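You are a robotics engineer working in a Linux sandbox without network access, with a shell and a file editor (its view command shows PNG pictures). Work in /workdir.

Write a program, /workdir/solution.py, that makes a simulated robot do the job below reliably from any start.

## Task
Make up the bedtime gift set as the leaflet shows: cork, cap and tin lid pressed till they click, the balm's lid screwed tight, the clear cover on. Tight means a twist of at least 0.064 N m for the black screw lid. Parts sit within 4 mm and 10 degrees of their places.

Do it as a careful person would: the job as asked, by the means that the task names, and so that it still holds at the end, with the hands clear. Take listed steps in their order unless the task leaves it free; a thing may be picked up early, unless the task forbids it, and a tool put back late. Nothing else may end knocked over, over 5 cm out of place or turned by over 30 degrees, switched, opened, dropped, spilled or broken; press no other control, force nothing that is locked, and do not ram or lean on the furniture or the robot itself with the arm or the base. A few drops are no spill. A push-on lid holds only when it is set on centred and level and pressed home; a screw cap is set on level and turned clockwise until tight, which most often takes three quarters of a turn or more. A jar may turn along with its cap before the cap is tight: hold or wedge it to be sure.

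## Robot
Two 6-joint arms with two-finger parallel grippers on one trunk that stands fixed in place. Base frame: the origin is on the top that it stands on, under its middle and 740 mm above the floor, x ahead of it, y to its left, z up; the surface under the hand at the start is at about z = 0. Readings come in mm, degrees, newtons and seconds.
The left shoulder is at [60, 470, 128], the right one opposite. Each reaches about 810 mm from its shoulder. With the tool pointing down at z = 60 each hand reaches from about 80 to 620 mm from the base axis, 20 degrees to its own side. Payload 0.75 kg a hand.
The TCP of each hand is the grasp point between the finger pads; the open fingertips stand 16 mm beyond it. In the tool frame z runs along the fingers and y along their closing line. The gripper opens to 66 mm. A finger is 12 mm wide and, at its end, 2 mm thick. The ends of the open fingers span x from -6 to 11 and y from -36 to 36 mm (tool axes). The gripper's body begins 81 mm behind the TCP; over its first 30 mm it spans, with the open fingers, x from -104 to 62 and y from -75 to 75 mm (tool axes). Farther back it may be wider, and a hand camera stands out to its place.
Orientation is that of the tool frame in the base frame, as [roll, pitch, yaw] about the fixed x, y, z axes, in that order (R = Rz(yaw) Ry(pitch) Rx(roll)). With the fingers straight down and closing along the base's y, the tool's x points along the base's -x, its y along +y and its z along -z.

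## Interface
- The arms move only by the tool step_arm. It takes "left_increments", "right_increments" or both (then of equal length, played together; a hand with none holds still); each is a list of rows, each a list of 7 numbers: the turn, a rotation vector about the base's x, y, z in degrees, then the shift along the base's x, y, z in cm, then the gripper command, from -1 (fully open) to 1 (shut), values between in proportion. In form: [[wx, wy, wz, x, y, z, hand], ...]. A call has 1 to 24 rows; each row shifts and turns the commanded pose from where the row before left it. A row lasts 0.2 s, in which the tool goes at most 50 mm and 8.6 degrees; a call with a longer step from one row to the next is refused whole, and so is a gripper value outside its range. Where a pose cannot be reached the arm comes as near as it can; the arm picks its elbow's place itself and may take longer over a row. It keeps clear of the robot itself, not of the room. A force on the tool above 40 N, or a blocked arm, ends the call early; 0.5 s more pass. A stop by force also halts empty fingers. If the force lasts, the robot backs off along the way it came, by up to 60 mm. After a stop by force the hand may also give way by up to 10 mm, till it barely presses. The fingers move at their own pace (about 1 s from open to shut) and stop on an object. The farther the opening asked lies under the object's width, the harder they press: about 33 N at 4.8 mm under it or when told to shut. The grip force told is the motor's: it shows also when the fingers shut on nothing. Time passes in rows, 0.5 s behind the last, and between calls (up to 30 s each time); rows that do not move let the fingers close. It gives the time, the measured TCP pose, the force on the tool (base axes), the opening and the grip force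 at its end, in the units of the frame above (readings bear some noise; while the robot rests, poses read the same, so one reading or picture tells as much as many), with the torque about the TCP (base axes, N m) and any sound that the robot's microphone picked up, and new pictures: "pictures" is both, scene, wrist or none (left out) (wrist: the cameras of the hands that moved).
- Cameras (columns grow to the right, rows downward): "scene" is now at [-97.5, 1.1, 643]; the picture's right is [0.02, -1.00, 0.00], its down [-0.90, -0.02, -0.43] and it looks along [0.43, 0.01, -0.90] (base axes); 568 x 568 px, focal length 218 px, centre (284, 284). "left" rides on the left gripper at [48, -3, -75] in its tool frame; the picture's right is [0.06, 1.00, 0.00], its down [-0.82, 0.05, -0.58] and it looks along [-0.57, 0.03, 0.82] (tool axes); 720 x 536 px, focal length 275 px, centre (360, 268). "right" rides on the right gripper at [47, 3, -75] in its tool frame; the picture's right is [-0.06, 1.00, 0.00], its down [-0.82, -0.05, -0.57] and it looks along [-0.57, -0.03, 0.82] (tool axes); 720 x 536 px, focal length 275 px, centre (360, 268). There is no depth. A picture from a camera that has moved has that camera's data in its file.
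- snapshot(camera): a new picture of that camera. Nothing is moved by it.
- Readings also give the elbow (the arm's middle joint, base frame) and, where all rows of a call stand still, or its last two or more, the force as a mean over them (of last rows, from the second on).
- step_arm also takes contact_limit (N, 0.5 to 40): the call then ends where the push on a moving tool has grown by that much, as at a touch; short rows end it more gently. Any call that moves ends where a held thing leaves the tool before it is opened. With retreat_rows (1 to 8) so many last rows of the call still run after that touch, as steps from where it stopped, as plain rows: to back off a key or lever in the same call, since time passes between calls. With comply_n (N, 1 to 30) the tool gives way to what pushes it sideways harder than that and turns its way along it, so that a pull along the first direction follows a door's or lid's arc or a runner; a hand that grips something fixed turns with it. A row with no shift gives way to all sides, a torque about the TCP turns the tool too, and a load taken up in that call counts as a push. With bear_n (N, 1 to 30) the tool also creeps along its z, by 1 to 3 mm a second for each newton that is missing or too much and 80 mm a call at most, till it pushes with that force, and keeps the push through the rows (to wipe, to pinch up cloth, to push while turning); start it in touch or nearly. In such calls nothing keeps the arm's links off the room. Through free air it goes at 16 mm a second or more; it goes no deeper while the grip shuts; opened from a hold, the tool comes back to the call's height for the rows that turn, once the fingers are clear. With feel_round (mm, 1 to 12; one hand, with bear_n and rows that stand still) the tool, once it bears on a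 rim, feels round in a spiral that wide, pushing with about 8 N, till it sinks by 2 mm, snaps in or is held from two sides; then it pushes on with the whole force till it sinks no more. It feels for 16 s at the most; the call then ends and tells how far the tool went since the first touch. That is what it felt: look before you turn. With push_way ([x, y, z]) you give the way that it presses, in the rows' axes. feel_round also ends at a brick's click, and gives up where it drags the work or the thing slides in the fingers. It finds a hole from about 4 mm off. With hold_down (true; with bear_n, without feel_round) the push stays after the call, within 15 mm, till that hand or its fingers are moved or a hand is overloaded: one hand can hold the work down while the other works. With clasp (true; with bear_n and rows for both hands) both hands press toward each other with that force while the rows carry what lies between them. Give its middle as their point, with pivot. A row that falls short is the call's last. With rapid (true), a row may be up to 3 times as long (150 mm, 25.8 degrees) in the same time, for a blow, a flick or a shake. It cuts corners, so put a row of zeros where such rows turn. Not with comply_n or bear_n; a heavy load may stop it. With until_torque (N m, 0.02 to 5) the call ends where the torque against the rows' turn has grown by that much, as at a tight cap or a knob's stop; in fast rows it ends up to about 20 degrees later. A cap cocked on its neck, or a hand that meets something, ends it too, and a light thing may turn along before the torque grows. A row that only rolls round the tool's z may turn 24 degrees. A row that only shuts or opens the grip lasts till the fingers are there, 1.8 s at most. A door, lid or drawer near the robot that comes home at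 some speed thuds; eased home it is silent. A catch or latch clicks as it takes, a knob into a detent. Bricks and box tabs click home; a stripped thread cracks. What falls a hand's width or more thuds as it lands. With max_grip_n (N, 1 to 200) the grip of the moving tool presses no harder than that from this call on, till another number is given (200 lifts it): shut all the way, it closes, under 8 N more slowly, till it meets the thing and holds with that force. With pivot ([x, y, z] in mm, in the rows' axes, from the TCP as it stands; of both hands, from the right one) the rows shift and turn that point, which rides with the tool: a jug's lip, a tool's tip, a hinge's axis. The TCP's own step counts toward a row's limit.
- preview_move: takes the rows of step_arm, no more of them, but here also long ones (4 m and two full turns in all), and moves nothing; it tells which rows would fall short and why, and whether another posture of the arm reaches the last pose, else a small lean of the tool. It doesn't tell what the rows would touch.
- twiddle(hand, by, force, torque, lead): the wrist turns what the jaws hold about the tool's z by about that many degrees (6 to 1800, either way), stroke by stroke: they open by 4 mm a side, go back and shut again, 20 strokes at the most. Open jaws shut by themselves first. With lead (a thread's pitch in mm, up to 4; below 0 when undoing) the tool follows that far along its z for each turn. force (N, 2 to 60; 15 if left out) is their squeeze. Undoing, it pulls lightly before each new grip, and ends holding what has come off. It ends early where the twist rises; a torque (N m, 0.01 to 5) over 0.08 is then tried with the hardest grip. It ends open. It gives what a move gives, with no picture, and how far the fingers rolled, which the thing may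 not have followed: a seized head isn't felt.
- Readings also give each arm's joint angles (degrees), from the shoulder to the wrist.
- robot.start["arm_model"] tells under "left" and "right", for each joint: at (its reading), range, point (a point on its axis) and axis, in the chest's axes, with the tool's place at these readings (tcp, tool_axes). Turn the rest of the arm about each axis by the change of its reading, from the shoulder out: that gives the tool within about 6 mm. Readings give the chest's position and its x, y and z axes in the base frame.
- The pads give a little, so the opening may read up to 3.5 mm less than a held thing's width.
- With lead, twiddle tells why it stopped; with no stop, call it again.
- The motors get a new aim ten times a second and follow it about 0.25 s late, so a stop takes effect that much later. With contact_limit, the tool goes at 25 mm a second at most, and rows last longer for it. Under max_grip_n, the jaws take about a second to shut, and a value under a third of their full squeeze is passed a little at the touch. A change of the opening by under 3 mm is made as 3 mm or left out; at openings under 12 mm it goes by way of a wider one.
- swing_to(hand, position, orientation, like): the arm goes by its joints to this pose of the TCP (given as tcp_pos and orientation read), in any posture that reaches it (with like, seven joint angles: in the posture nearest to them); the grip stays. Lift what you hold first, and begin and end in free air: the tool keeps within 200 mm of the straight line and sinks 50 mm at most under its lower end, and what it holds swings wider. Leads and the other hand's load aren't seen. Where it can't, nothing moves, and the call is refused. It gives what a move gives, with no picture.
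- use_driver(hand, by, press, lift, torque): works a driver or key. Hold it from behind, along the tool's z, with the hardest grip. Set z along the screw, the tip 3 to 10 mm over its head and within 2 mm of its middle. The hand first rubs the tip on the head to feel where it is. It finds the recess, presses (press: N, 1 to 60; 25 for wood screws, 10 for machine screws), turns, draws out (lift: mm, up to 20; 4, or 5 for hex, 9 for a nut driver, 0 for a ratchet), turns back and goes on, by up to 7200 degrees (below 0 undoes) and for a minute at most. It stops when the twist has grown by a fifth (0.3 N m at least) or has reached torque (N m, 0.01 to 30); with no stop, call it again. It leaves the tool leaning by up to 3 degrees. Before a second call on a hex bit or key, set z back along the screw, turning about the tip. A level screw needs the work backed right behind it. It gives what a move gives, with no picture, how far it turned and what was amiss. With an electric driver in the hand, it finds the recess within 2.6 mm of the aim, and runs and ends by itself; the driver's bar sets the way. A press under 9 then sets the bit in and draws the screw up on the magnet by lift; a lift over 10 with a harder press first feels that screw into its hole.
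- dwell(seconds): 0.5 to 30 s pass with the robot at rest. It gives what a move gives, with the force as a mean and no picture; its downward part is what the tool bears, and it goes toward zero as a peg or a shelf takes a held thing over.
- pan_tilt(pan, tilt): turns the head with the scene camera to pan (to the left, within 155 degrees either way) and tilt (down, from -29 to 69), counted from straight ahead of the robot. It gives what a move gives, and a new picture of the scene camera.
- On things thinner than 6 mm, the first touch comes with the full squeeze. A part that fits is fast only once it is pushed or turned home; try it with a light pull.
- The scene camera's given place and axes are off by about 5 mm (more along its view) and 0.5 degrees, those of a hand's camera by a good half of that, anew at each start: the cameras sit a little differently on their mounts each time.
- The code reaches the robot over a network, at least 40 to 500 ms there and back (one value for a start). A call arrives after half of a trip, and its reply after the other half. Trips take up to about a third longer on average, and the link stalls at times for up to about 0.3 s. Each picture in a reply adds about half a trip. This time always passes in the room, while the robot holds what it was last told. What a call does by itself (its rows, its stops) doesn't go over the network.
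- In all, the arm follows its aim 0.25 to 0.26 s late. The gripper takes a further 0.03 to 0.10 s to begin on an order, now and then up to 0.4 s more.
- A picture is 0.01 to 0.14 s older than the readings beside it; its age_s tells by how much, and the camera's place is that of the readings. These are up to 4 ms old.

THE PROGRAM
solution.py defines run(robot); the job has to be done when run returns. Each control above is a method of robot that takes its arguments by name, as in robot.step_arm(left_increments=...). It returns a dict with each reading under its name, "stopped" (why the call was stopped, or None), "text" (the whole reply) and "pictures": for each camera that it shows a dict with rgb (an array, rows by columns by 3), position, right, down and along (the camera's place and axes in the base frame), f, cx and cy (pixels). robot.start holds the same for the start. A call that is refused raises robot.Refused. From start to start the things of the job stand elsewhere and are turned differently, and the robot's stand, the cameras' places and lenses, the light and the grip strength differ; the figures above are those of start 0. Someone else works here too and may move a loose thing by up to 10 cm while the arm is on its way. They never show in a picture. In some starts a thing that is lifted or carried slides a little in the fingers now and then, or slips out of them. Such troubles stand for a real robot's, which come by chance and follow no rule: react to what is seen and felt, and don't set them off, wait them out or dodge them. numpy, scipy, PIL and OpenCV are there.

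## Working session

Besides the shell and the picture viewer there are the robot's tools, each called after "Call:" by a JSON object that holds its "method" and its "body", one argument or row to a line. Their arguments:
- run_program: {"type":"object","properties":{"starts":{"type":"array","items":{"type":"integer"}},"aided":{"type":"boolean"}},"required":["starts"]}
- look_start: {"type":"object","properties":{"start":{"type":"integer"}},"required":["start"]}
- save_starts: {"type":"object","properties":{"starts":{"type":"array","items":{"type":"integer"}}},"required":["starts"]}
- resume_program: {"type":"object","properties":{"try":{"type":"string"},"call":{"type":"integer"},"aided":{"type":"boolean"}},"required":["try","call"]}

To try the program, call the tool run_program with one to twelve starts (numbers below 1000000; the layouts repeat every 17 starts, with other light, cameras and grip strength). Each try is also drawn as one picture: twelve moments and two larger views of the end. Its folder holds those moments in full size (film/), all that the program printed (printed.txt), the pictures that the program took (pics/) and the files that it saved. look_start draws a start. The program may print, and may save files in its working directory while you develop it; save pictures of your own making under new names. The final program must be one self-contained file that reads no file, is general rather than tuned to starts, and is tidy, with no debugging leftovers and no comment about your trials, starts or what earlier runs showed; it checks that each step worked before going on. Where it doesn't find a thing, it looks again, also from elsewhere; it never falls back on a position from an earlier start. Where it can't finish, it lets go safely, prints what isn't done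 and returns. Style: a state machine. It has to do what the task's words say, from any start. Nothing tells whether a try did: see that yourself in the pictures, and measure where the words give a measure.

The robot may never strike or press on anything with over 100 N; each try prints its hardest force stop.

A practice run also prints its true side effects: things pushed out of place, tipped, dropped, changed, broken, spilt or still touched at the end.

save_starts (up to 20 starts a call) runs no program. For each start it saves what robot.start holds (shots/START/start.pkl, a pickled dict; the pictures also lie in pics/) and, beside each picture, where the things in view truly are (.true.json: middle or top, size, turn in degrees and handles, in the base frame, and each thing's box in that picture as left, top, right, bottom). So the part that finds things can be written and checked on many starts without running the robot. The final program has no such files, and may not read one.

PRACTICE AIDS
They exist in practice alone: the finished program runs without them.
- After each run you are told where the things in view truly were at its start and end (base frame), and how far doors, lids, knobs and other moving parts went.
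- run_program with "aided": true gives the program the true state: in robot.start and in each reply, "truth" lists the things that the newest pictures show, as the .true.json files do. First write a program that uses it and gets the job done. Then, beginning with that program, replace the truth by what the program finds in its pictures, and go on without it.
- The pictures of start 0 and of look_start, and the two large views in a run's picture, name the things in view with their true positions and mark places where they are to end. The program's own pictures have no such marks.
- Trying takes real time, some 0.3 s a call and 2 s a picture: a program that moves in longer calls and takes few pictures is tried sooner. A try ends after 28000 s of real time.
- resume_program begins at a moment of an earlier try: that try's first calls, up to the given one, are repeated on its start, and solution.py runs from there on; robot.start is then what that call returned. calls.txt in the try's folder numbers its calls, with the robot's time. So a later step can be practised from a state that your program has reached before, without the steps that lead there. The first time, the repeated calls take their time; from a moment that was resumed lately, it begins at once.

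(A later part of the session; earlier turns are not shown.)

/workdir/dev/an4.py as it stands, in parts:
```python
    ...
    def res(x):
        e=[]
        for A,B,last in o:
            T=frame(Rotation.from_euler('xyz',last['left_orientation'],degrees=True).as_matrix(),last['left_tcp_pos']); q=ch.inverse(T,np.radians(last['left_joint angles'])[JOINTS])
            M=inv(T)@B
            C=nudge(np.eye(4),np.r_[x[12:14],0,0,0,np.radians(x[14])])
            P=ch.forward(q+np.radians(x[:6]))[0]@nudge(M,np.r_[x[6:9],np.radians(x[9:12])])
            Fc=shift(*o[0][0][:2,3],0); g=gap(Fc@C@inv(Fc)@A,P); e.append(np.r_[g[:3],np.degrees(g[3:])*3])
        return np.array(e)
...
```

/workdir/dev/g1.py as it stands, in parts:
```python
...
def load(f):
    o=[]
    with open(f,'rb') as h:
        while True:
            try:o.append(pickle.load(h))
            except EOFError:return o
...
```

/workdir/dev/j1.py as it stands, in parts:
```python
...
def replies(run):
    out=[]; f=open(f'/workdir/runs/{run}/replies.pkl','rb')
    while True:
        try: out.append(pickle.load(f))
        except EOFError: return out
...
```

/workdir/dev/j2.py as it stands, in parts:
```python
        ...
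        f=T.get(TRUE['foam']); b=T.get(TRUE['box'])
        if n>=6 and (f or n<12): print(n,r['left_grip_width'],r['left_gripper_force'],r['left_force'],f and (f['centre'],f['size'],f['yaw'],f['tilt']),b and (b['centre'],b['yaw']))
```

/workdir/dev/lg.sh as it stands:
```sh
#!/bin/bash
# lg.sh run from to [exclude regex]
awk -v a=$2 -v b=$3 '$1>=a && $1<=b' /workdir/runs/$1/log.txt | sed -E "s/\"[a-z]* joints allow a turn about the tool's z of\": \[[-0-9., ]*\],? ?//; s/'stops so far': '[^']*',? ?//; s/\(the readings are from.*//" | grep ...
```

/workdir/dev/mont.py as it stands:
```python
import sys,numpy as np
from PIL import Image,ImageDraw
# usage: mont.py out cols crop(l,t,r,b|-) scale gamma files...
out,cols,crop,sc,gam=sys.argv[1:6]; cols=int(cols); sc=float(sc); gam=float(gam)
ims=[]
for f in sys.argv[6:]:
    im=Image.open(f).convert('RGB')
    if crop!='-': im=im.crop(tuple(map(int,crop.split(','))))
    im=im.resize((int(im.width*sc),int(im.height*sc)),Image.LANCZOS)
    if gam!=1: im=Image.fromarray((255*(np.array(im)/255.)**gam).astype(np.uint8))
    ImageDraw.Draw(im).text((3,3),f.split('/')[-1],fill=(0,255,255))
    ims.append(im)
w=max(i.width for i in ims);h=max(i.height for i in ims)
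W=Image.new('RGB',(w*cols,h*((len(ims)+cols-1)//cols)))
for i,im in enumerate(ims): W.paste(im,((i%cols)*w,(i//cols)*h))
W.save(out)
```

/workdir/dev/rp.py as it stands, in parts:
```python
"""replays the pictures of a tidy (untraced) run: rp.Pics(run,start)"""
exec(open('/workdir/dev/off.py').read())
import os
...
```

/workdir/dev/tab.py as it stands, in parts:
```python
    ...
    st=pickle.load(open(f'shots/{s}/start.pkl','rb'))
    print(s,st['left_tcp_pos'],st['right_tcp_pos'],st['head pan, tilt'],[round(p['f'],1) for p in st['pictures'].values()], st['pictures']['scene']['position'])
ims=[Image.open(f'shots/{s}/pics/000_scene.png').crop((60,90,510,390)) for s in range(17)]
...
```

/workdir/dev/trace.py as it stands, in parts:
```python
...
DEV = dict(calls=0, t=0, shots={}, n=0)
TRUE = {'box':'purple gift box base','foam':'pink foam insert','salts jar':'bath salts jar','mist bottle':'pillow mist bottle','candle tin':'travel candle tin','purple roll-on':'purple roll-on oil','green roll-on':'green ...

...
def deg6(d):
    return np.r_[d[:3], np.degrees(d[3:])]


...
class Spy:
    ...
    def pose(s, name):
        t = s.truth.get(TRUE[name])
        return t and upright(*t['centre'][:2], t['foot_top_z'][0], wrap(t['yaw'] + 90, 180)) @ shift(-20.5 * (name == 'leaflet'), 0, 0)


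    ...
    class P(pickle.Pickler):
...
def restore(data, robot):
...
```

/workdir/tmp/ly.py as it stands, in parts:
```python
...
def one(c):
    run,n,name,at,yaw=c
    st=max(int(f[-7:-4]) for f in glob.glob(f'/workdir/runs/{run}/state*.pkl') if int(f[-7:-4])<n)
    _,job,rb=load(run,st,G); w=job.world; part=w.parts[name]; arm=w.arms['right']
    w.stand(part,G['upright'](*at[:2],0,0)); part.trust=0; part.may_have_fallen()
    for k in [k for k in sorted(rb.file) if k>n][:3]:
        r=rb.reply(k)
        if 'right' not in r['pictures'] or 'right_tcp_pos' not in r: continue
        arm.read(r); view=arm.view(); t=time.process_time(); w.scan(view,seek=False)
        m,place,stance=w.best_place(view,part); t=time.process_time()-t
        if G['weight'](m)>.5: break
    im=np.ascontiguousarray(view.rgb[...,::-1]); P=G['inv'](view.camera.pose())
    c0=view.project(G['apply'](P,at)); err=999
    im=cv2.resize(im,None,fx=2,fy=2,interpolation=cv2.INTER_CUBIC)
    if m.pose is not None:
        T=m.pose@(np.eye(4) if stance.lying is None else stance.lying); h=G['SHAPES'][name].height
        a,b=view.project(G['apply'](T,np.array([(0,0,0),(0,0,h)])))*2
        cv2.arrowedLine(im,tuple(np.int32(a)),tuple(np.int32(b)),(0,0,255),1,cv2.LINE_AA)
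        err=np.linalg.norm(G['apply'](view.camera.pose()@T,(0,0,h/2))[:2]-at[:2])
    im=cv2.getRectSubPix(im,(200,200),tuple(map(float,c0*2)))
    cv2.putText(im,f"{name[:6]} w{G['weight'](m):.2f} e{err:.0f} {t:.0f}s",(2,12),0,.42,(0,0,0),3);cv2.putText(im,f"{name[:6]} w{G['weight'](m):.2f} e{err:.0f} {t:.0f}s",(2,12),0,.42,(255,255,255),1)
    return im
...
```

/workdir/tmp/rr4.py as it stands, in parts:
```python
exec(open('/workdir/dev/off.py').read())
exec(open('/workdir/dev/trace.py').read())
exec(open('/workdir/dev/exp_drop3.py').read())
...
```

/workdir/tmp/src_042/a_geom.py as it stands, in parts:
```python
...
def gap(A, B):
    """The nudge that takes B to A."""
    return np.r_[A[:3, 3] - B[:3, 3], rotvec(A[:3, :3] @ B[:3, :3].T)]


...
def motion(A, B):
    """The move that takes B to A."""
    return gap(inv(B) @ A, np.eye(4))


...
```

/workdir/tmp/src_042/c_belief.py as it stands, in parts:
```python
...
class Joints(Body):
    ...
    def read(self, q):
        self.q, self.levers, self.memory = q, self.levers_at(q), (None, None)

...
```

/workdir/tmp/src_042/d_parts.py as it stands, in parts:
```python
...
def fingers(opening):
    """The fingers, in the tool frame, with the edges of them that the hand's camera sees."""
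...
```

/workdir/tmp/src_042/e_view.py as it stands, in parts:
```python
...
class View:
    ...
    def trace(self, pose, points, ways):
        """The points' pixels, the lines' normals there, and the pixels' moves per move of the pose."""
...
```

```bash
cd /workdir && cat > dev/c177.py <<'E'
exec(open('/workdir/dev/off.py').read())
exec(open('/workdir/dev/trace.py').read())
import pickle
def reps(run):
    out=[]
    with open(f'/workdir/runs/{run}/replies.pkl','rb') as f:
        while True:
            try: out.append(pickle.load(f))
            except EOFError: return out
for run in sys.argv[1:]:
    R=reps(run)
    print(run)
    for n,name,k,r in R[12:36]:
        t={x['name']:x for x in r.get('truth') or []}
        f=t.get('pink foam insert'); b=t.get('purple gift box base')
        print(n,name,np.array(r['left_tcp_pos']),np.array(r['left_orientation']),r['left_grip_width'],r['left_force'][2],f and (f['centre'],f['yaw'],f['tilt']),b and (b['centre'],b['yaw']))
    for st in sorted(glob.glob(f'/workdir/runs/{run}/state*.pkl'))[:2]:
        job=restore(open(st,'rb').read(),None); a=job.world.arms['left']
        sd=np.sqrt(job.world.belief.P.diagonal())
        print(st,np.degrees(a.joints.value),'\n sd',np.degrees(sd[a.joints.slot]),'\n hand-reading',deg6(gap(a.pose(),a.reading)),'cam',deg6(motion(a.camera.value,np.eye(4)))[:3], 'fingers',deg6(motion(a.fingers.value,np.eye(4))))
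        print(' box',job.world.parts['box'].pose()[:3,3],sd[job.world.parts['box'].slot])
E
python3 dev/c177.py 045_start177 045_start176; W=200 dev/lg.sh 045_start177 0 16 "search|map| fit (mist|green|purple|salts|tea|candle|balm|spray|cork|tin|screw)"
```

```text
045_start177
13 step_arm [ 333.5  387.3  263.1] [-176.9    1.2  164.7] 66.1 -6.3 ([208.0, 261.0, 22.0], -85.0, 0) ([261.0, -52.0, 17.0], -73.0)
14 step_arm [ 333.8  387.4  264. ] [-176.9    1.3  164.7] 66.1 -5.6 ([208.0, 261.0, 22.0], -85.0, 0) ([261.0, -52.0, 17.0], -73.0)
15 step_arm [ 333.8  387.3  265.7] [-176.9    1.6  164.7] 66.1 -3.2 ([208.0, 261.0, 22.0], -85.0, 0) ([261.0, -52.0, 17.0], -73.0)
16 step_arm [ 333.8  387.4  266.3] [-177.     1.7  164.7] 66.1 -1.1 ([208.0, 261.0, 22.0], -85.0, 0) ([261.0, -52.0, 17.0], -73.0)
17 step_arm [ 232.1  290.1   94.1] [-177.6    5.4 -171.1] 42.0 5.5 ([208.0, 261.0, 22.0], -85.0, 0) ([261.0, -52.0, 17.0], -73.0)
18 step_arm [ 234.2  292.7   58.4] [-177.7    5.2 -170.1] 42.0 6.1 ([208.0, 261.0, 22.0], -85.0, 0) ([261.0, -52.0, 17.0], -73.0)
19 step_arm [ 233.8  292.8   31.8] [-177.6    5.6 -169.7] 42.0 5.5 ([208.0, 261.0, 22.0], -85.0, 0) ([261.0, -52.0, 17.0], -73.0)
20 step_arm [ 233.3  293.1   31.3] [-177.7    5.5 -169.6] 24.1 4.4 ([207.0, 261.0, 22.0], -85.0, 0) ([261.0, -52.0, 17.0], -73.0)
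21 step_arm [ 232.3  291.    59. ] [-177.3    5.3 -169.9] 21.3 -5.8 ([207.0, 260.0, 50.0], -85.0, 1) ([261.0, -52.0, 17.0], -73.0)
22 step_arm [275.  -12.8  79.4] [ 179.3   10.2 -158.6] 16.8 -0.8 ([258.0, -51.0, 67.0], -72.0, 8) ([261.0, -52.0, 17.0], -73.0)
23 step_arm [277.8 -13.9  59.1] [ 178.7   11.3 -160.1] 15.4 3.1 ([260.0, -51.0, 46.0], -73.0, 9) ([261.0, -52.0, 17.0], -73.0)
24 step_arm [277.5 -13.1  53.3] [ 178.7   11.  -159.8] 15.4 -0.3 ([260.0, -51.0, 40.0], -73.0, 9) ([261.0, -52.0, 17.0], -73.0)
25 step_arm [277.4 -14.6  53.2] [ 178.9   10.7 -160.5] 15.1 0.9 ([260.0, -52.0, 39.0], -73.0, 9) ([260.0, -52.0, 17.0], -73.0)
26 step_arm [277.7 -14.2  54.1] [ 178.7   10.6 -161.4] 15.1 -3.3 ([259.0, -52.0, 40.0], -74.0, 9) ([260.0, -52.0, 17.0], -73.0)
27 step_arm [278.5 -13.1  44.6] [ 178.    10.7 -161.3] 15.4 4.7 ([261.0, -51.0, 30.0], -73.0, 9) ([260.0, -55.0, 17.0], -76.0)
28 step_arm [275.6 -18.1  23.6] [-179.     2.9 -161.4] 15.7 22.6 ([253.0, -55.0, 17.0], -76.0, 1) ([254.0, -59.0, 17.0], -77.0)
29 step_arm [275.4 -17.7  23.4] [-178.9    2.9 -161. ] 14.8 27.5 ([253.0, -55.0, 16.0], -76.0, 1) ([254.0, -59.0, 17.0], -76.0)
30 step_arm [276.3 -19.7  61.7] [-178.7    2.7 -161.1] 15.1 -6.1 ([255.0, -57.0, 54.0], -75.0, 0) ([255.0, -59.0, 17.0], -76.0)
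31 step_arm [278.1 -14.2  55.6] [ 179.7   10.1 -160.7] 15.1 1.4 ([259.0, -52.0, 45.0], -74.0, 8) ([255.0, -59.0, 17.0], -76.0)
32 step_arm [277.9 -13.3  46.9] [ 178.7   10.1 -161.3] 15.1 1.8 ([258.0, -51.0, 37.0], -74.0, 7) ([255.0, -59.0, 17.0], -76.0)
33 step_arm [275.7 -16.5  23.6] [-179.1    2.3 -162. ] 17.9 21.8 ([251.0, -51.0, 17.0], -80.0, 1) ([256.0, -61.0, 17.0], -75.0)
34 step_arm [275.8 -18.2  23.7] [-178.3    2.1 -158.4] 19.9 23.6 ([258.0, -58.0, 17.0], -71.0, 1) ([257.0, -62.0, 17.0], -75.0)
35 step_arm [276.9 -19.6  64.7] [-178.     1.9 -158.9] 17.4 -6.3 ([258.0, -58.0, 57.0], -72.0, 1) ([257.0, -62.0, 17.0], -76.0)
36 step_arm [276.7 -13.   54.3] [ 179.9    8.3 -157.1] 16.2 0.5 ([260.0, -52.0, 44.0], -71.0, 7) ([257.0, -62.0, 17.0], -76.0)
/workdir/runs/045_start177/state015.pkl [ 0.04  0.61  0.54 -3.06  0.93  0.46  0.    5.33 -1.29 -0.33 -0.09  0.  ] 
 sd [ 0.15  0.36  0.4   0.18  0.22  0.25  0.01  0.49  1.24  2.    2.    0.01] 
 hand-reading [-5.02 12.26 -0.84  3.23  0.15  0.7 ] cam [ 47.02  -1.17 -77.1 ] fingers [ 0.02  0.06  0.05 -0.08  0.09  0.  ]
 box [261.31 -47.25  -0.61] [ 0.98  0.85  0.27  0.    0.    0.  ]
/workdir/runs/045_start177/state021.pkl [ 0.11  0.91  0.15 -3.33  1.15  0.27  0.    5.43 -0.94 -0.25  0.09 -0.  ] 
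 sd [ 0.14  0.3   0.3   0.14  0.17  0.23  0.01  0.41  0.88  1.99  1.99  0.01] 
 hand-reading [ 2.72  9.37  0.65  2.77 -1.35 -1.82] cam [ 47.21  -1.27 -77.07] fingers [ 0.2  -0.1   0.08 -0.05  0.09  0.  ]
 box [261.95 -47.18  -0.67] [ 0.93  0.83  0.26  0.    0.    0.  ]
045_start176
13 step_arm [ 260.7  326.5   94. ] [-178.3    5.   175.8] 41.9 0.6 ([223.0, 301.0, 22.0], -99.0, 0) ([305.0, -43.0, 17.0], -96.0)
14 step_arm [ 260.2  329.7   58.2] [-178.1    5.2  176.8] 41.9 7.1 ([223.0, 301.0, 22.0], -99.0, 0) ([305.0, -43.0, 17.0], -96.0)
15 step_arm [ 260.5  328.4   31.9] [-178.5    5.1  176.4] 41.9 6.4 ([223.0, 301.0, 22.0], -99.0, 0) ([305.0, -43.0, 17.0], -96.0)
16 step_arm [ 259.8  328.8   30.5] [-178.7    5.1  176.6] 23.8 5.4 ([223.0, 301.0, 22.0], -99.0, 0) ([305.0, -43.0, 17.0], -96.0)
17 step_arm [ 257.9  327.7   55.7] [-178.4    4.8  176.4] 21.1 -10.4 ([221.0, 300.0, 47.0], -98.0, 1) ([305.0, -43.0, 17.0], -96.0)
18 step_arm [342.7 -11.3  96.9] [-179.6   10.2  179. ] 15.5 -2.2 ([307.0, -45.0, 84.0], -94.0, 7) ([305.0, -43.0, 17.0], -96.0)
19 step_arm [342.4 -11.7  77.5] [-179.9   10.7  178.1] 14.9 4.9 ([306.0, -45.0, 64.0], -95.0, 8) ([305.0, -43.0, 17.0], -96.0)
20 step_arm [342.8 -11.7  69.6] [-179.8   10.7  178.4] 14.8 -2.8 ([306.0, -45.0, 56.0], -95.0, 8) ([305.0, -43.0, 17.0], -96.0)
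21 step_arm [344.9 -12.5  71. ] [-179.5   11.3  179.3] 14.8 1.3 ([309.0, -46.0, 57.0], -94.0, 9) ([305.0, -43.0, 17.0], -96.0)
22 step_arm [345.1 -11.3  62.4] [ 179.7   11.   179.1] 14.8 4.1 ([309.0, -45.0, 49.0], -94.0, 8) ([305.0, -43.0, 17.0], -96.0)
23 step_arm [340.3 -11.8  26. ] [-180.     3.   179.4] 14.8 14.6 ([304.0, -45.0, 16.0], -93.0, 0) ([301.0, -44.0, 17.0], -96.0)
24 step_arm [340.4 -11.8  26. ] [-179.9    3.   179.4] 14.9 0.0 ([304.0, -45.0, 16.0], -93.0, 0) ([301.0, -44.0, 17.0], -96.0)
25 step_arm [340.4 -11.8  26.1] [-179.9    3.   179.4] 33.8 -1.2 ([302.0, -44.0, 16.0], -96.0, 0) ([302.0, -44.0, 17.0], -96.0)
26 step_arm [343.9 -10.5  69. ] [-178.9    4.   178.4] 33.8 0.7 ([301.0, -44.0, 16.0], -96.0, 0) ([302.0, -44.0, 17.0], -96.0)
27 step_arm [343.7 -10.3  69.7] [-178.9    4.   178.4] 41.8 -3.5 ([301.0, -44.0, 16.0], -96.0, 0) ([302.0, -44.0, 17.0], -96.0)
28 step_arm [ 326.3  396.4  260.9] [-176.8   -0.7  166. ] 41.8 3.3 ([301.0, -44.0, 16.0], -96.0, 0) ([302.0, -44.0, 17.0], -96.0)
/workdir/runs/045_start176/state012.pkl [ 1.03 -0.28  0.09 -3.1  -0.73  0.31  0.   -0.47 -0.17 -0.02 -0.02 -0.  ] 
 sd [ 0.15  0.4   0.41  0.19  0.24  0.26  0.01  0.53  1.27  2.    2.    0.01] 
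 hand-reading [ 1.63 -1.36 -0.82  0.78 -2.9  -0.09] cam [ 49.31  -5.33 -74.46] fingers [ 0.04  0.04  0.02  0.01 -0.02 -0.02]
 box [307.   -42.07  -0.26] [ 1.1   0.81  0.27  0.    0.    0.  ]
/workdir/runs/045_start176/state017.pkl [ 1.04 -0.13 -0.02 -3.14 -0.56  0.3   0.   -0.37  0.16  0.04  0.01 -0.  ] 
 sd [ 0.15  0.33  0.31  0.15  0.19  0.24  0.01  0.44  0.89  2.    1.99  0.01] 
 hand-reading [ 4.49  1.05  1.24  1.61 -1.98 -2.66] cam [ 49.32  -5.44 -74.42] fingers [ 0.04 -0.06  0.06  0.01 -0.02 -0.02]
 box [306.94 -41.97  -0.24] [ 1.06  0.81  0.27  0.    0.    0.  ]
 0 0 STATE survey None
 0 0 fit fingers ok s0.93 v1.00 u2 [-0.03 -1.08 1.71 -0.17 -0.2 -0.]
 0 0 fit fingers ok s0.96 v1.00 u4 [-0.07 -1.89 -2.44 0.42 -0.02 -0.19]
 0 0 fit box ok s0.77 v0.54 u7 [-9.81 -7.86 -13.32 -1.02 2.17 -1.38]
 0 0 fit packaging board ok s0.78 v0.45 u4 [5.16 3.97 4.29 0.67 0.35 -0.02]
 0 0 fit goods board ok s0.65 v0.23 u8 [17.53 -9.27 1.12 -0.16 0. 0.91]
 0 0 fit box ok s0.77 v0.55 u8 [-8.56 6. 7.24 2.51 2.97 -1.]
 0 0 fit goods board ok s0.76 v0.68 u8 [-10.92 1.36 1.08 -0.15 0.37 -0.97]
 2 13 swing left [13.94 -15.46 100.54 2.63 93.37 -1.27] [13.71 -14.39 100.45 2.81 93.55 -1.48] False [326.83 401.33 262.67]
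 4 17 swing right [11.95 -16.39 100.17 3.58 96.35 0.03] [11.89 -15.83 99.9 3.52 96.57 0.27] False [328.62 -401.15 265.97]
 6 22 fit fingers ok s0.94 v1.00 u0 [0.01 -0. 0. 0.06 0. -0.03]
 6 22 fit box ok s0.80 v0.66 u2 [1.69 1.18 -0.14 0.23 0.03 0.06]
 6 22 fit goods board ok s0.83 v0.92 u4 [-4.95 -0.01 1.1 -0.14 0.14 -0.28]
 7 31 fit fingers ok s0.96 v1.00 u0 [-0.01 0.02 0.01 0.03 0.02 0.01]
 7 31 fit box ok s0.77 v0.59 u2 [1.29 1.87 1.35 0.15 0.03 -0.]
 7 31 fit goods board ok s0.96 v0.41 u3 [-2.79 0.03 1.16 -0.13 0.04 -0.16]
 8 39 fit fingers ok s0.94 v1.00 u0 [0. 0. 0.01 0.02 0.01 -0.]
 8 39 fit box ok s0.85 v0.79 u3 [-0.23 -1.39 -0.74 -0.38 -0.03 0.01]
 8 39 fit packaging board ok s0.85 v0.64 u2 [-4.2 -1.39 -0.34 -0.04 -0.04 0.4]
 10 54 fit fingers ok s0.89 v1.00 u0 [-0.02 0.04 0.03 0.01 -0.04 0.04]
 10 54 fit box ok s0.75 v0.42 u15 [-1.01 -7.71 14.31 -1.77 -0.16 0.25]
 10 54 fit packaging board ok s0.93 v0.66 u5 [-4.03 2.61 1.43 0.05 0.36 0.05]
 10 54 fit cover ok s0.55 v0.88 u3 [-0.77 1.16 1.76 0.12 0.19 -0.05]
 11 65 fit fingers ok s0.93 v1.00 u0 [-0. -0.01 0.01 -0.01 0.01 0.02]
 11 65 fit box ok s0.77 v0.67 u23 [-1.9 -3.96 5.78 -0.71 0.57 -0.23]
 11 65 fit packaging board ok s0.94 v0.55 u13 [0.14 1.67 1.99 0.02 -0.32 -0.03]
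 11 65 fit foam ok s0.92 v0.42 u8 [1.21 0.02 0.97 -0.08 -0.08 -0.03]
 11 65 fit cover ok s0.66 v0.93 u19 [-0.08 0.62 2.32 0.17 -0.15 -0.1]
 12 72 fit fingers ok s0.98 v1.00 u0 [0.01 0.01 -0.05 -0.01 0. 0.01]
 12 72 fit box ok s0.45 v0.71 u22 [-4.82 2.63 -0.21 0.34 0.27 -0.5]
 12 72 fit goods board ok s0.55 v0.57 u6 [-2.94 -3.28 0.91 -0.08 -0.11 -1.03]
 14 84 fit fingers ok s0.98 v1.00 u0 [-0. 0. -0. 0.01 0. -0.]
 14 84 fit box ok s0.73 v0.32 u8 [4.47 0.89 0.15 0.07 -0.25 0.02]
 14 84 fit goods board ok s0.85 v0.43 u1 [-0.91 0.01 0.84 -0.05 0.01 0.2]
 15 91 fit fingers ok s0.96 v1.00 u0 [-0. -0. 0.01 0.02 0.01 -0.01]
 15 91 fit box ok s0.81 v0.70 u3 [-0.48 -0.83 0.2 0.04 0.01 0.29]
 15 91 fit goods board ok s0.99 v0.50 u6 [-1.45 0.62 1.77 -0.16 -0.05 0.08]
 15 91 STATE choose None
 15 91 CHECKPOINT approach
 15 91 STATE approach foam
 15 91 plan left foam cost 3.91 yaw 8.04 19.90 lean 7.01 spin 0.00 stretch 0.88
```

```bash
cd /workdir/runs/045_start177; python3 /workdir/dev/mont.py /workdir/tmp/m.png 2 - 0.65 1 v000_4.jpg v010_0.jpg v011_1.jpg v012_2.jpg; cat /workdir/src/e_view.py
```

```text
# ---------------------------------------------------------------- matching shapes to pictures

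def camera_pose(picture):
    axes = np.array([picture["right"], picture["down"], picture["along"]]).T
    return frame(rot(rotvec(axes)), picture["position"])


def sample(image, at):
    """The image's values at these pixel positions; zero outside it."""
    at = np.asarray(at, np.float32)
    flat = at.reshape(-1, 2)
    rows = np.pad(flat, ((0, -len(flat) % 256 or 256), (0, 0))).reshape(-1, 256, 2)
    values = cv2.remap(image, rows, None, cv2.INTER_LINEAR)
    return values.reshape(-1, *image.shape[2:])[:len(flat)].reshape(at.shape[:-1] + image.shape[2:])


class Camera(Body):
    gain = 1  # of red, green and blue; it evens out the light and the camera's colour cast


class Match:
    """A pose of a shape in a camera's axes, and how the picture bears it out."""

    def __init__(self, pose, seen=0.0, support=0.0, information=None, pull=None, surprise=0.0):
        self.pose = pose
        self.seen = seen  # the share of its lines that is in sight
        self.support = support  # the share of those that lies on edges of the picture
        self.information, self.pull = information, pull
        self.surprise = surprise  #D
        self.merit = support - 0.004 * surprise


class View:
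    """One picture, with the camera that took it."""

    def __init__(self, picture, camera):
        self.camera = camera
        self.rgb = picture["rgb"]
        self.f = picture["f"]
        self.centre = np.array([picture["cx"], picture["cy"]]) - 0.5
        self.size = np.array(self.rgb.shape[1::-1])
        self.image = cv2.GaussianBlur(self.rgb.astype(np.float32), (0, 0), 0.6)
        tone = np.log(cv2.GaussianBlur(self.image, (0, 0), 0.6) + 25)
        gx, gy = cv2.Sobel(tone, -1, 1, 0) / 8, cv2.Sobel(tone, -1, 0, 1) / 8
        xx, yy, xy = ((a * b) @ np.ones(3, np.float32) for a, b in ((gx, gx), (gy, gy), (gx, gy)))
        self.grain = {0: np.dstack([xx - yy, 2 * xy]) / (xx + yy + np.float32(0.035 ** 2))[..., None]}

    def project(self, points):
        return self.f * points[..., :2] / np.maximum(points[..., 2:], 1) + self.centre

    def agreement(self, pixels, normals, blur):
        """Near 1 where an edge runs across the normal, near -1 where one runs along it."""
        if blur not in self.grain:
            self.grain[blur] = cv2.GaussianBlur(self.grain[0], (0, 0), blur) * max(1, 0.6 * blur)
        nx, ny = normals[..., 0], normals[..., 1]
        grain = sample(self.grain[blur], pixels)
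        return grain[..., 0] * (nx * nx - ny * ny) + grain[..., 1] * 2 * nx * ny

    def shown(self, pose, points, blockers):
        """Which points of a thing at this pose are in the picture and not hidden."""
        points = apply(pose, points)
        pixels = self.project(points)
        free = (points[:, 2] > 15) & ((pixels > 4) & (pixels < self.size - 5)).all(1)
        for shape, place in blockers:
            free[free] = ~shape.hides(place[:3, 3], apply(place, points[free]), 0.6)
        return free

    def lines(self, shape, pose, blockers, most=320):
        """Points on the shape's lines that are in sight, the lines' ways, and the share in sight."""
        eye = inv(pose)[:3, 3]
        step = np.clip(shape.radius * self.f / norm(eye) / 28, 2.5, 6) / self.f
        points, ways = shape.edges(eye, step)
        keep = np.flatnonzero(self.shown(pose, points, blockers))
        seen = len(keep) / len(points) if len(keep) >= 14 else 0.0
        keep = keep[np.linspace(0, len(keep) - 1, min(most, len(keep))).astype(int)]
        return points[keep], ways[keep], seen

    def trace(self, pose, points, ways):
        """The points' pixels, the lines' normals there, and the pixels' moves per move of the pose."""
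        seen = apply(pose, points)
        lens = np.zeros((len(seen), 2, 3))
        lens[:, 0, 0] = lens[:, 1, 1] = 1
        lens[:, :, 2] = -seen[:, :2] / seen[:, 2:]
        by_shift = (lens * (self.f / seen[:, 2])[:, None, None]) @ pose[:3, :3]
        along = np.einsum("nij,nj->ni", by_shift, ways)
        along /= np.linalg.norm(along, axis=1)[:, None] + 1e-9
        moves = np.concatenate([by_shift, np.cross(points[:, None], by_shift)], axis=2)
        return self.project(seen), along[:, ::-1] * (1, -1), moves

    def snap(self, pixels, normals, reach):
        """How far along the normals the nearest clear edges lie, and how clear they are."""
        steps = np.arange(-reach - 1, reach + 1.01, 0.5)
        across = pixels[:, None] + normals[:, None] * steps[:, None]
        beside = normals[:, None, ::-1] * (1.3, -1.3)
        colours = sum(sample(self.image, across + k * beside) for k in (-1, 0, 1)) / 3
        slope = np.linalg.norm(colours[:, 2:] - colours[:, :-2], axis=2)
        left, middle, right = slope[:, :-2], slope[:, 1:-1], slope[:, 2:]
        steps = steps[2:-2]
        merit = np.sqrt(middle) * (middle >= left) * (middle > right) * np.exp(-(steps / reach) ** 2)
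        best = np.arange(len(pixels)), merit.argmax(1)
        a, b, c = left[best], middle[best], right[best]
        offsets = steps[best[1]] + 0.5 * np.clip(0.5 * (a - c) / (a - 2 * b + c - 1e-6), -0.5, 0.5)
        return offsets, (merit[best] > 0) * b ** 2 / (b ** 2 + 6.0 ** 2)

    def candidates(self, shape, pose, covariance, blockers):
        """The few poses within the doubt whose lines lie best on edges of the picture."""
        points, ways, seen = self.lines(shape, pose, blockers, most=110)
        if not seen:
            return []
        pixels, normals, moves = self.trace(pose, points, ways)
        root = np.linalg.cholesky(covariance)
        across = np.einsum("ni,nij->nj", normals, moves) @ root
        _, reach, axes = np.linalg.svd(across / np.sqrt(len(points)), full_matrices=False)
        if reach[0] < 0.7:
            return [pose]
        basis = root @ axes.T * (reach > 0.15)
        if not shape.period:
            basis[5] = 0
        flow = (moves @ basis).reshape(-1, 6).astype(np.float32)
        dice = np.random.default_rng(0)
        best, width = np.zeros((1, 6)), np.full(6, 1.5)
        for blur in [b for b in (4, 2) if reach[0] > 1.5 * b] + [1]:
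            tries = best[dice.integers(len(best), size=1500)] + dice.normal(size=(1500, 6)) * width
            tries = np.vstack([best, tries])
            shifted = pixels + (tries.astype(np.float32) @ flow.T).reshape(len(tries), -1, 2)
            score = self.agreement(shifted, normals, blur).mean(1) - 0.004 * (tries ** 2).sum(1)
            best = tries[distinct(tries * reach, score, 1.5 * blur, 12 if blur > 1 else 3)]
            width = np.minimum(0.6 * blur / (reach + 1e-9), 0.7)
        return [moved(pose, basis @ b) for b in best]

    def polish(self, shape, pose, expected, covariance, blockers):
        """Settles the pose on the picture's edges, held by what was expected."""
        stiffness = np.linalg.inv(covariance)
        for reach, renew in ((3.5, True), (2.5, False), (2, True), (1.5, False)):
            if renew:
                points, ways, seen = self.lines(shape, pose, blockers)
                if not seen:
                    return Match(pose)
            pixels, normals, moves = self.trace(pose, points, ways)
            offsets, clarity = self.snap(pixels, normals, reach)
            A = np.einsum("ni,nij->nj", normals, moves)
            astray, step = motion(pose, expected), np.zeros(6)
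            for _ in range(4):
                misses = offsets - A @ step
                weights = clarity / (1 + (misses / (0.25 * reach)) ** 2) / 0.3 ** 2 * min(1, 40 / len(A))
                information = A.T @ (A * weights[:, None])
                step = np.linalg.solve(information + stiffness,
                                       A.T @ (weights * offsets) - stiffness @ astray)
            pose = moved(pose, step)
        misses = offsets - A @ step
        agreement = np.clip(self.agreement(pixels + moves @ step, normals, 0), 0, 1)
        support = np.mean(np.sqrt(agreement) * np.exp(-(misses / 0.9) ** 2) * (clarity > 0))
        return Match(pose, seen, support, information, A.T @ (weights * misses),
                     (astray + step) @ stiffness @ (astray + step))

    def match(self, shape, expected, covariance, blockers):
        matches = [self.polish(shape, pose, expected, covariance, blockers)
                   for pose in self.candidates(shape, expected, covariance, blockers)]
        return max(matches, key=lambda m: m.merit, default=Match(expected))

    def narrowed(self, shape, pose, covariance, within):
        """The covariance, given that the shape lies within so many pixels of the right place."""
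        moves = self.trace(pose, shape.corners, shape.corners)[2].reshape(-1, 6)
        return np.linalg.inv(np.linalg.inv(covariance) + moves.T @ moves / len(moves) / within ** 2)

    def tinted(self, colours):
        """1 where the picture has one of these colours."""
        hue, saturation, brightness = cv2.split(cv2.cvtColor(self.image * self.camera.gain, cv2.COLOR_RGB2HSV))
        brightness = np.minimum(brightness / 255, 1)
        masks = [((hue - h[0]) % 360 <= h[1] - h[0]) & (s[0] <= saturation) & (saturation <= s[1])
                 & (v[0] <= brightness) & (brightness <= v[1])
                 for h, s, v in (COLOURS[colour] for colour in colours)]
        return np.float32(np.any(masks, axis=0))

    def floor(self, height, step):
        """The points at that height, in the base frame, that every step-th pixel looks at."""
        eye = self.camera.pose()
        pixels = np.mgrid[:self.size[0]:step, :self.size[1]:step].reshape(2, -1).T
        rays = np.c_[(pixels - self.centre) / self.f, np.ones(len(pixels))] @ eye[:3, :3].T
        rays = rays[rays[:, 2] < -0.3]
        return eye[:3, 3] + rays * (height - eye[2, 3]) / rays[:, 2:]

    def balance(self):
        """Sets the camera's gain by the colour of the table, which has to fill much of the picture."""
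        spots = self.floor(0, 6)
        spots = spots[(np.abs(spots[:, :2] - (300, 0)) < (200, 550)).all(1)]
        pixels = self.project(apply(inv(self.camera.pose()), spots))
        wood = pixels[sample(self.tinted(["wood"]), pixels) > 0.5]
        if len(wood) > 0.1 * len(pixels):
            self.camera.gain = WOOD / np.median(sample(self.image, wood), axis=0)

    def sweep(self, shape, tints, spots, yaws, blockers):
        """The poses, of these spots and yaws, at which the shape's colours and lines show best."""
        base, core, lies = inv(self.camera.pose()), shape.core(), shape.lying is not None
        tint, least = self.tinted(tints[0]), tints[1]

        def share(at, yaw):
            return sample(tint, self.project(apply(base, at[:, None] + apply(turn("z", yaw), core)))).mean(1)

        shares = np.max([share(spots, yaw) for yaw in (range(0, 360, 20) if lies else [0])], axis=0)
        fitting = shares >= least
        fitting[fitting] = self.shown(base, spots[fitting] + core[-7:].mean(0), blockers)
        spots, shares = spots[fitting], shares[fitting]
        reach, found = max(35, 0.6 * shape.radius), []
        for middle in spots[distinct(spots, shares, reach, 60 if shape.radius < 50 else 12)]:
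            near = spots[np.linalg.norm(spots - middle, axis=1) < reach]
            steps = np.float32((near - middle) @ base[:3, :3].T)[:, None]
            for yaw in yaws:
                pose = base @ upright(*middle, yaw)
                points, ways, seen = self.lines(shape, pose, blockers, most=70)
                if seen > 0.2:
                    normals = self.trace(pose, points, ways)[1]
                    pixels = self.project(np.float32(apply(pose, points)) + steps)
                    scores = self.agreement(pixels, normals, 2).mean(1) * min(1, 0.4 + seen)
                    if lies:
                        scores[share(near, yaw) < least] = -np.inf
                    found.append((*near[scores.argmax()], yaw, scores.max()))
        found = np.reshape(found, (-1, 5))
        places = found[:, :4] * (1, 1, 1, np.radians(shape.radius))
        return [upright(*found[i, :4]) for i in distinct(places, found[:, 4], 0.25 * shape.radius, 4)]


def distinct(points, scores, apart, count):
    """The indices of the best points that lie at least so far from one another."""
    scores, chosen = np.array(scores, float), []
    while len(chosen) < count and len(scores) and scores.max() > -np.inf:
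        chosen.append(scores.argmax())
        scores[np.linalg.norm(points - points[chosen[-1]], axis=1) < apart] = -np.inf
    return chosen
```

View /workdir/tmp/m.png

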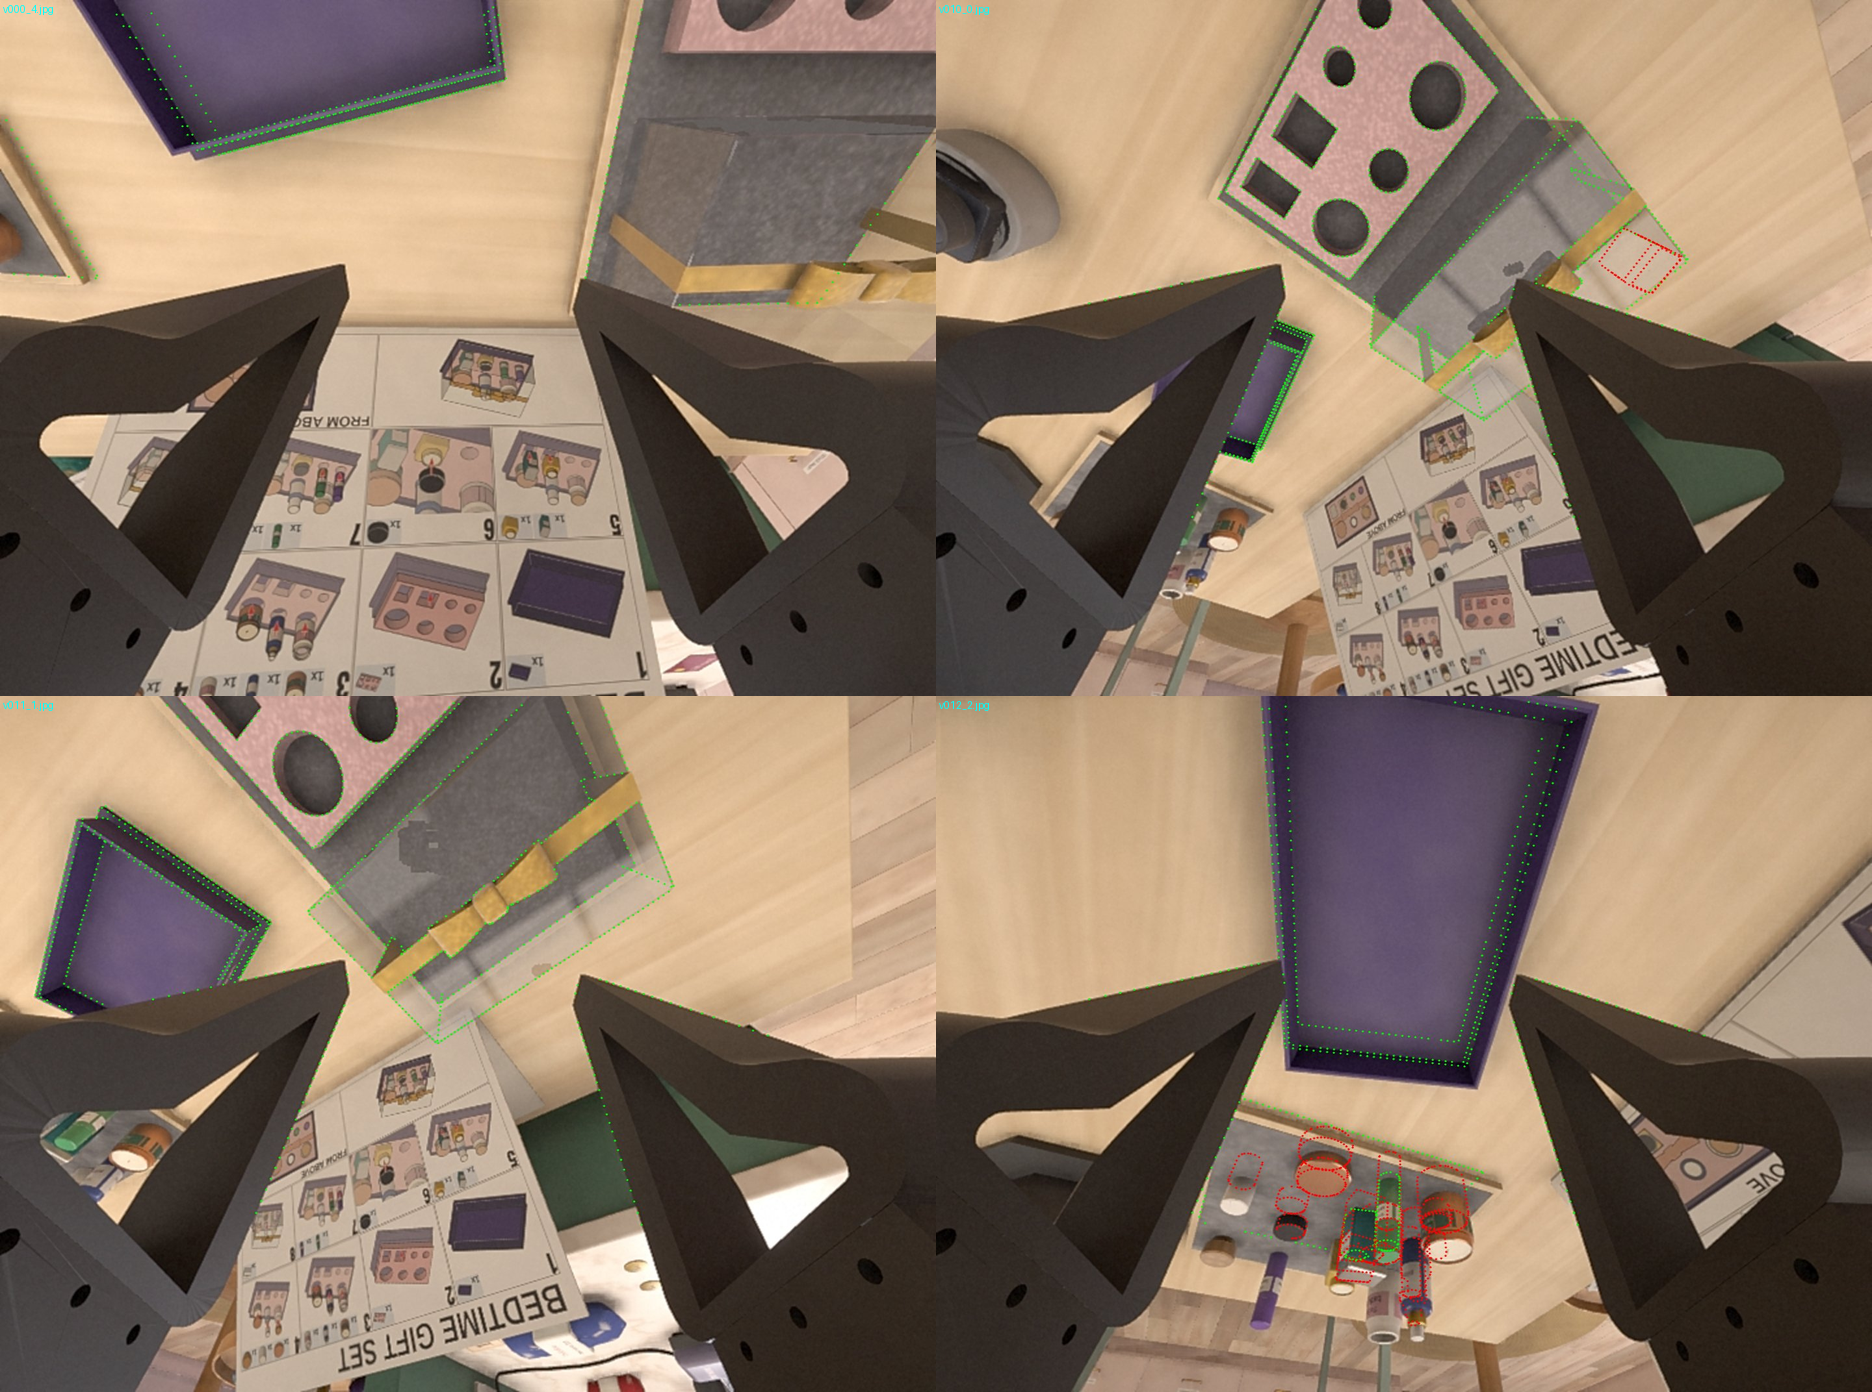

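```bash
cd /workdir; ls shots | sort -n | tr '\n' ' '; echo; ls runs | sed 's/_start.*//' | sort | uniq -c | tr '\n' ' '; nproc; for r in 021 022 026 034 039 041 043; do ls -d runs/${r}_* | sed 's/.*start//' | tr '\n' ' '; echo; done; cat runs/043_start176/printed.txt
```

```text
0 1 2 3 4 5 6 7 8 9 10 11 12 13 14 15 16 37 40 43 45 46 48 51 52 56 61 64 67 70 72 75 76 83 87 89 92 93 100 103 111 120 121 122 123 124 125 126 127 128 129 130 131 136 137 146 151 153 154 156 157 158 159 160 161 162 163 164 165 166 167 168 169 170 171 172 173 174 175 176 177 500 501 502 503 504 505 506 507 508 509 510 511 512 513 514 515 516 517 518 519 520 521 522 523 524 525 526 527 528 529 530 531 532 533 534 535 536 537 538 539 540 541 542 543 544 545 546 547 548 549 550 551 552 553 554 555 556 557 558 559 
      1 002       1 003       1 004       1 005       2 006       3 007       4 008       4 009       4 010       2 011       1 012       6 013       6 014       6 015       8 016      12 017       8 018       6 019       5 020      12 021      12 022      12 023      10 024      10 025      12 026      12 033      12 034       1 036      12 037       4 038      12 039      12 041      12 043       2 045 2
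37 40 43 45 46 48 51 52 56 61 64 67 
100 103 111 70 72 75 76 83 87 89 92 93 
120 121 122 123 124 125 126 127 128 129 130 131 
132 133 134 135 136 137 138 139 140 141 142 143 
144 145 146 147 148 149 150 151 152 153 154 155 
156 157 158 159 160 161 162 163 164 165 166 170 
162 163 167 168 169 171 172 173 174 175 176 177 
grasp: the salts jar is not between the fingers
carry: the right arm stopped: stopped in row 9 (right hand): the held thing left the tool; the commanded pose is now the measured one
inspect: the mist bottle does not sit in its place
The gift set is made up.
```

View /workdir/runs/043_start176/film.png

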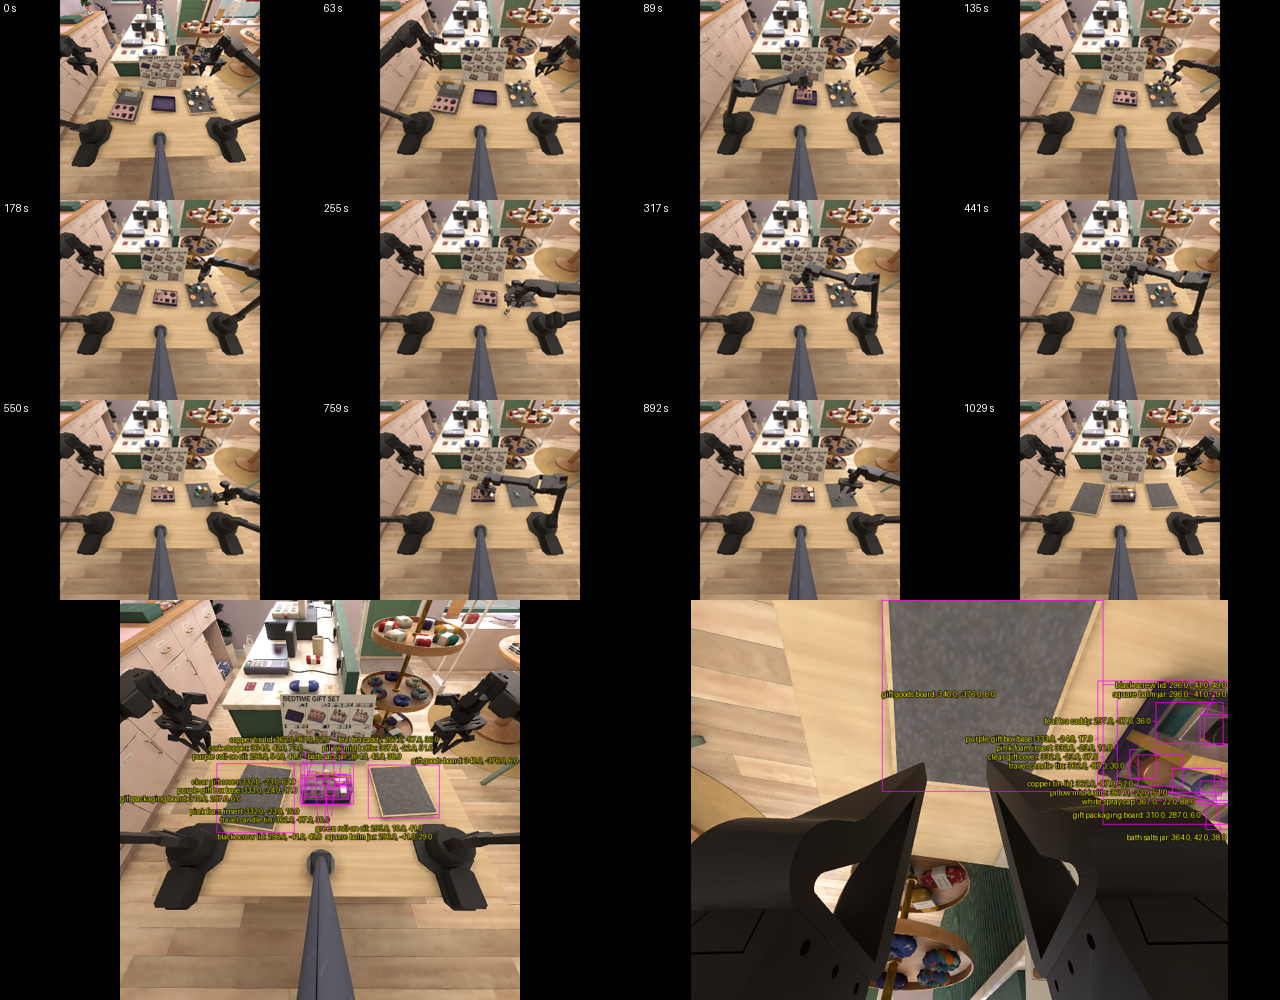

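```bash
cd /workdir && python3 - <<'E'
import glob,json,os
for f in sorted(glob.glob('/workdir/runs/043_start176/pics/*.json'))[:85]:
    p=json.load(open(f))
    if 'position' in p: print(os.path.basename(f)[:-5].replace('_left','L').replace('_right','R'),*[round(x) for x in p['position']],end='; ')
E
cd runs/043_start176/film; ls; python3 /workdir/dev/mont.py /workdir/tmp/m.png 6 200,210,400,340 1.5 1 $(ls *.png | grep -v right | grep -v left | head -12)
```

```text
000L 351 467 355; 000R 323 -323 358; 000_scene -87 -2 654; 006_scene -92 0 649; 007R 243 -390 369; 008R 353 -390 367; 010R 278 -78 239; 014L 212 318 373; 015L 321 313 373; 017L 274 30 251; 019L 207 330 165; 020L 205 331 129; 022L 207 332 103; 025L 206 334 126; 026L 284 -12 159; 029L 283 -10 134; 032L 288 -10 99; 036L 287 -12 140; 039R 408 -494 202; 041R 408 -491 173; 044R 400 -450 310; 046R 410 -412 216; 047R 410 -412 186; 048R 409 -413 141; 051R 410 -414 165; 052R 328 39 183; 055R 329 37 152; 056R 328 38 153; 059R 326 37 132; 061R 326 39 193; 062R 408 -399 240; 064R 406 -399 202; 065R 407 -399 143; 067R 406 -399 166; 069R 352 -238 190; 072R 348 -236 320; 075R 349 -235 315; 076R 339 -165 167; 077R 340 -167 132; 079R 340 -167 100; 081R 340 -168 124; 088R 234 -266 108; 090R 230 -265 74; 091R 230 -267 42; 094R 230 -270 63; 100R 109 -210 223; 102R 109 -208 187; 103R 109 -208 128; 105R 109 -208 152; 106R 346 -88 187; 109R 365 -78 164; 110R 366 -79 165; 116R 369 -76 134; 118R 373 -79 211; 119R 318 -48 221; 120R 337 -97 221; 124R 329 -66 305; 125R 376 -93 195; 126R 376 -92 161; 128R 377 -93 129; 131R 378 -94 150; 138R 259 -142 135; 139R 256 -141 100; 140R 255 -142 67; 143R 254 -143 89; 148R 98 -208 219; 150R 99 -206 182; 151R 98 -206 122; 153R 98 -206 146; 154R 362 -76 179; 156R 362 -75 154; 157R 363 -75 154; 160R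 364 -75 129; 162R 362 -75 204; 163R 398 -321 196; 164R 397 -319 159; 165R 397 -319 126; 168R 396 -318 150; 169R 326 -113 172; 171R 328 -114 143; 172R 329 -113 142; 174R 330 -115 117; 177R 328 -114 167; 179R 255 -294 163; 180R 253 -292 126; 00_0s.png
01_63s.png
02_89s.png
03_135s.png
04_178s.png
05_255s.png
06_317s.png
07_441s.png
08_550s.png
09_759s.png
10_892s.png
11_1029s.png
```

View /workdir/tmp/m.png

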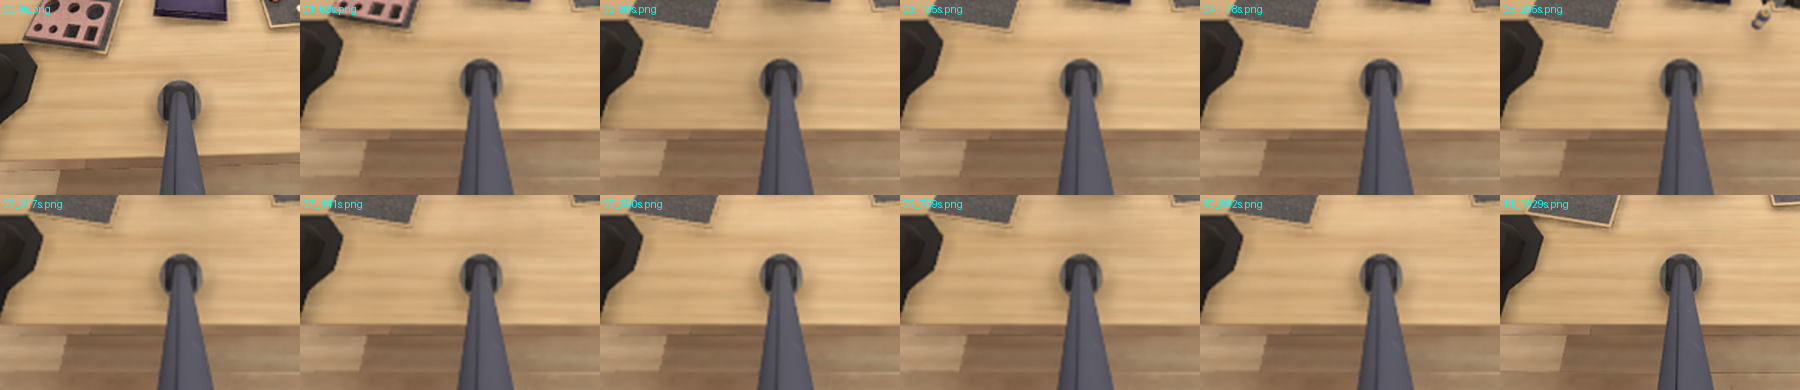

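```bash
cd /workdir/runs/043_start176/pics; python3 /workdir/dev/mont.py /workdir/tmp/m.png 4 120,0,600,380 0.95 0.8 069_right.png 076_right.png 081_right.png 094_right.png 100_right.png 105_right.png 106_right.png 109_right.png 116_right.png 118_right.png 124_right.png 131_right.png
```

```text
(no output)
```

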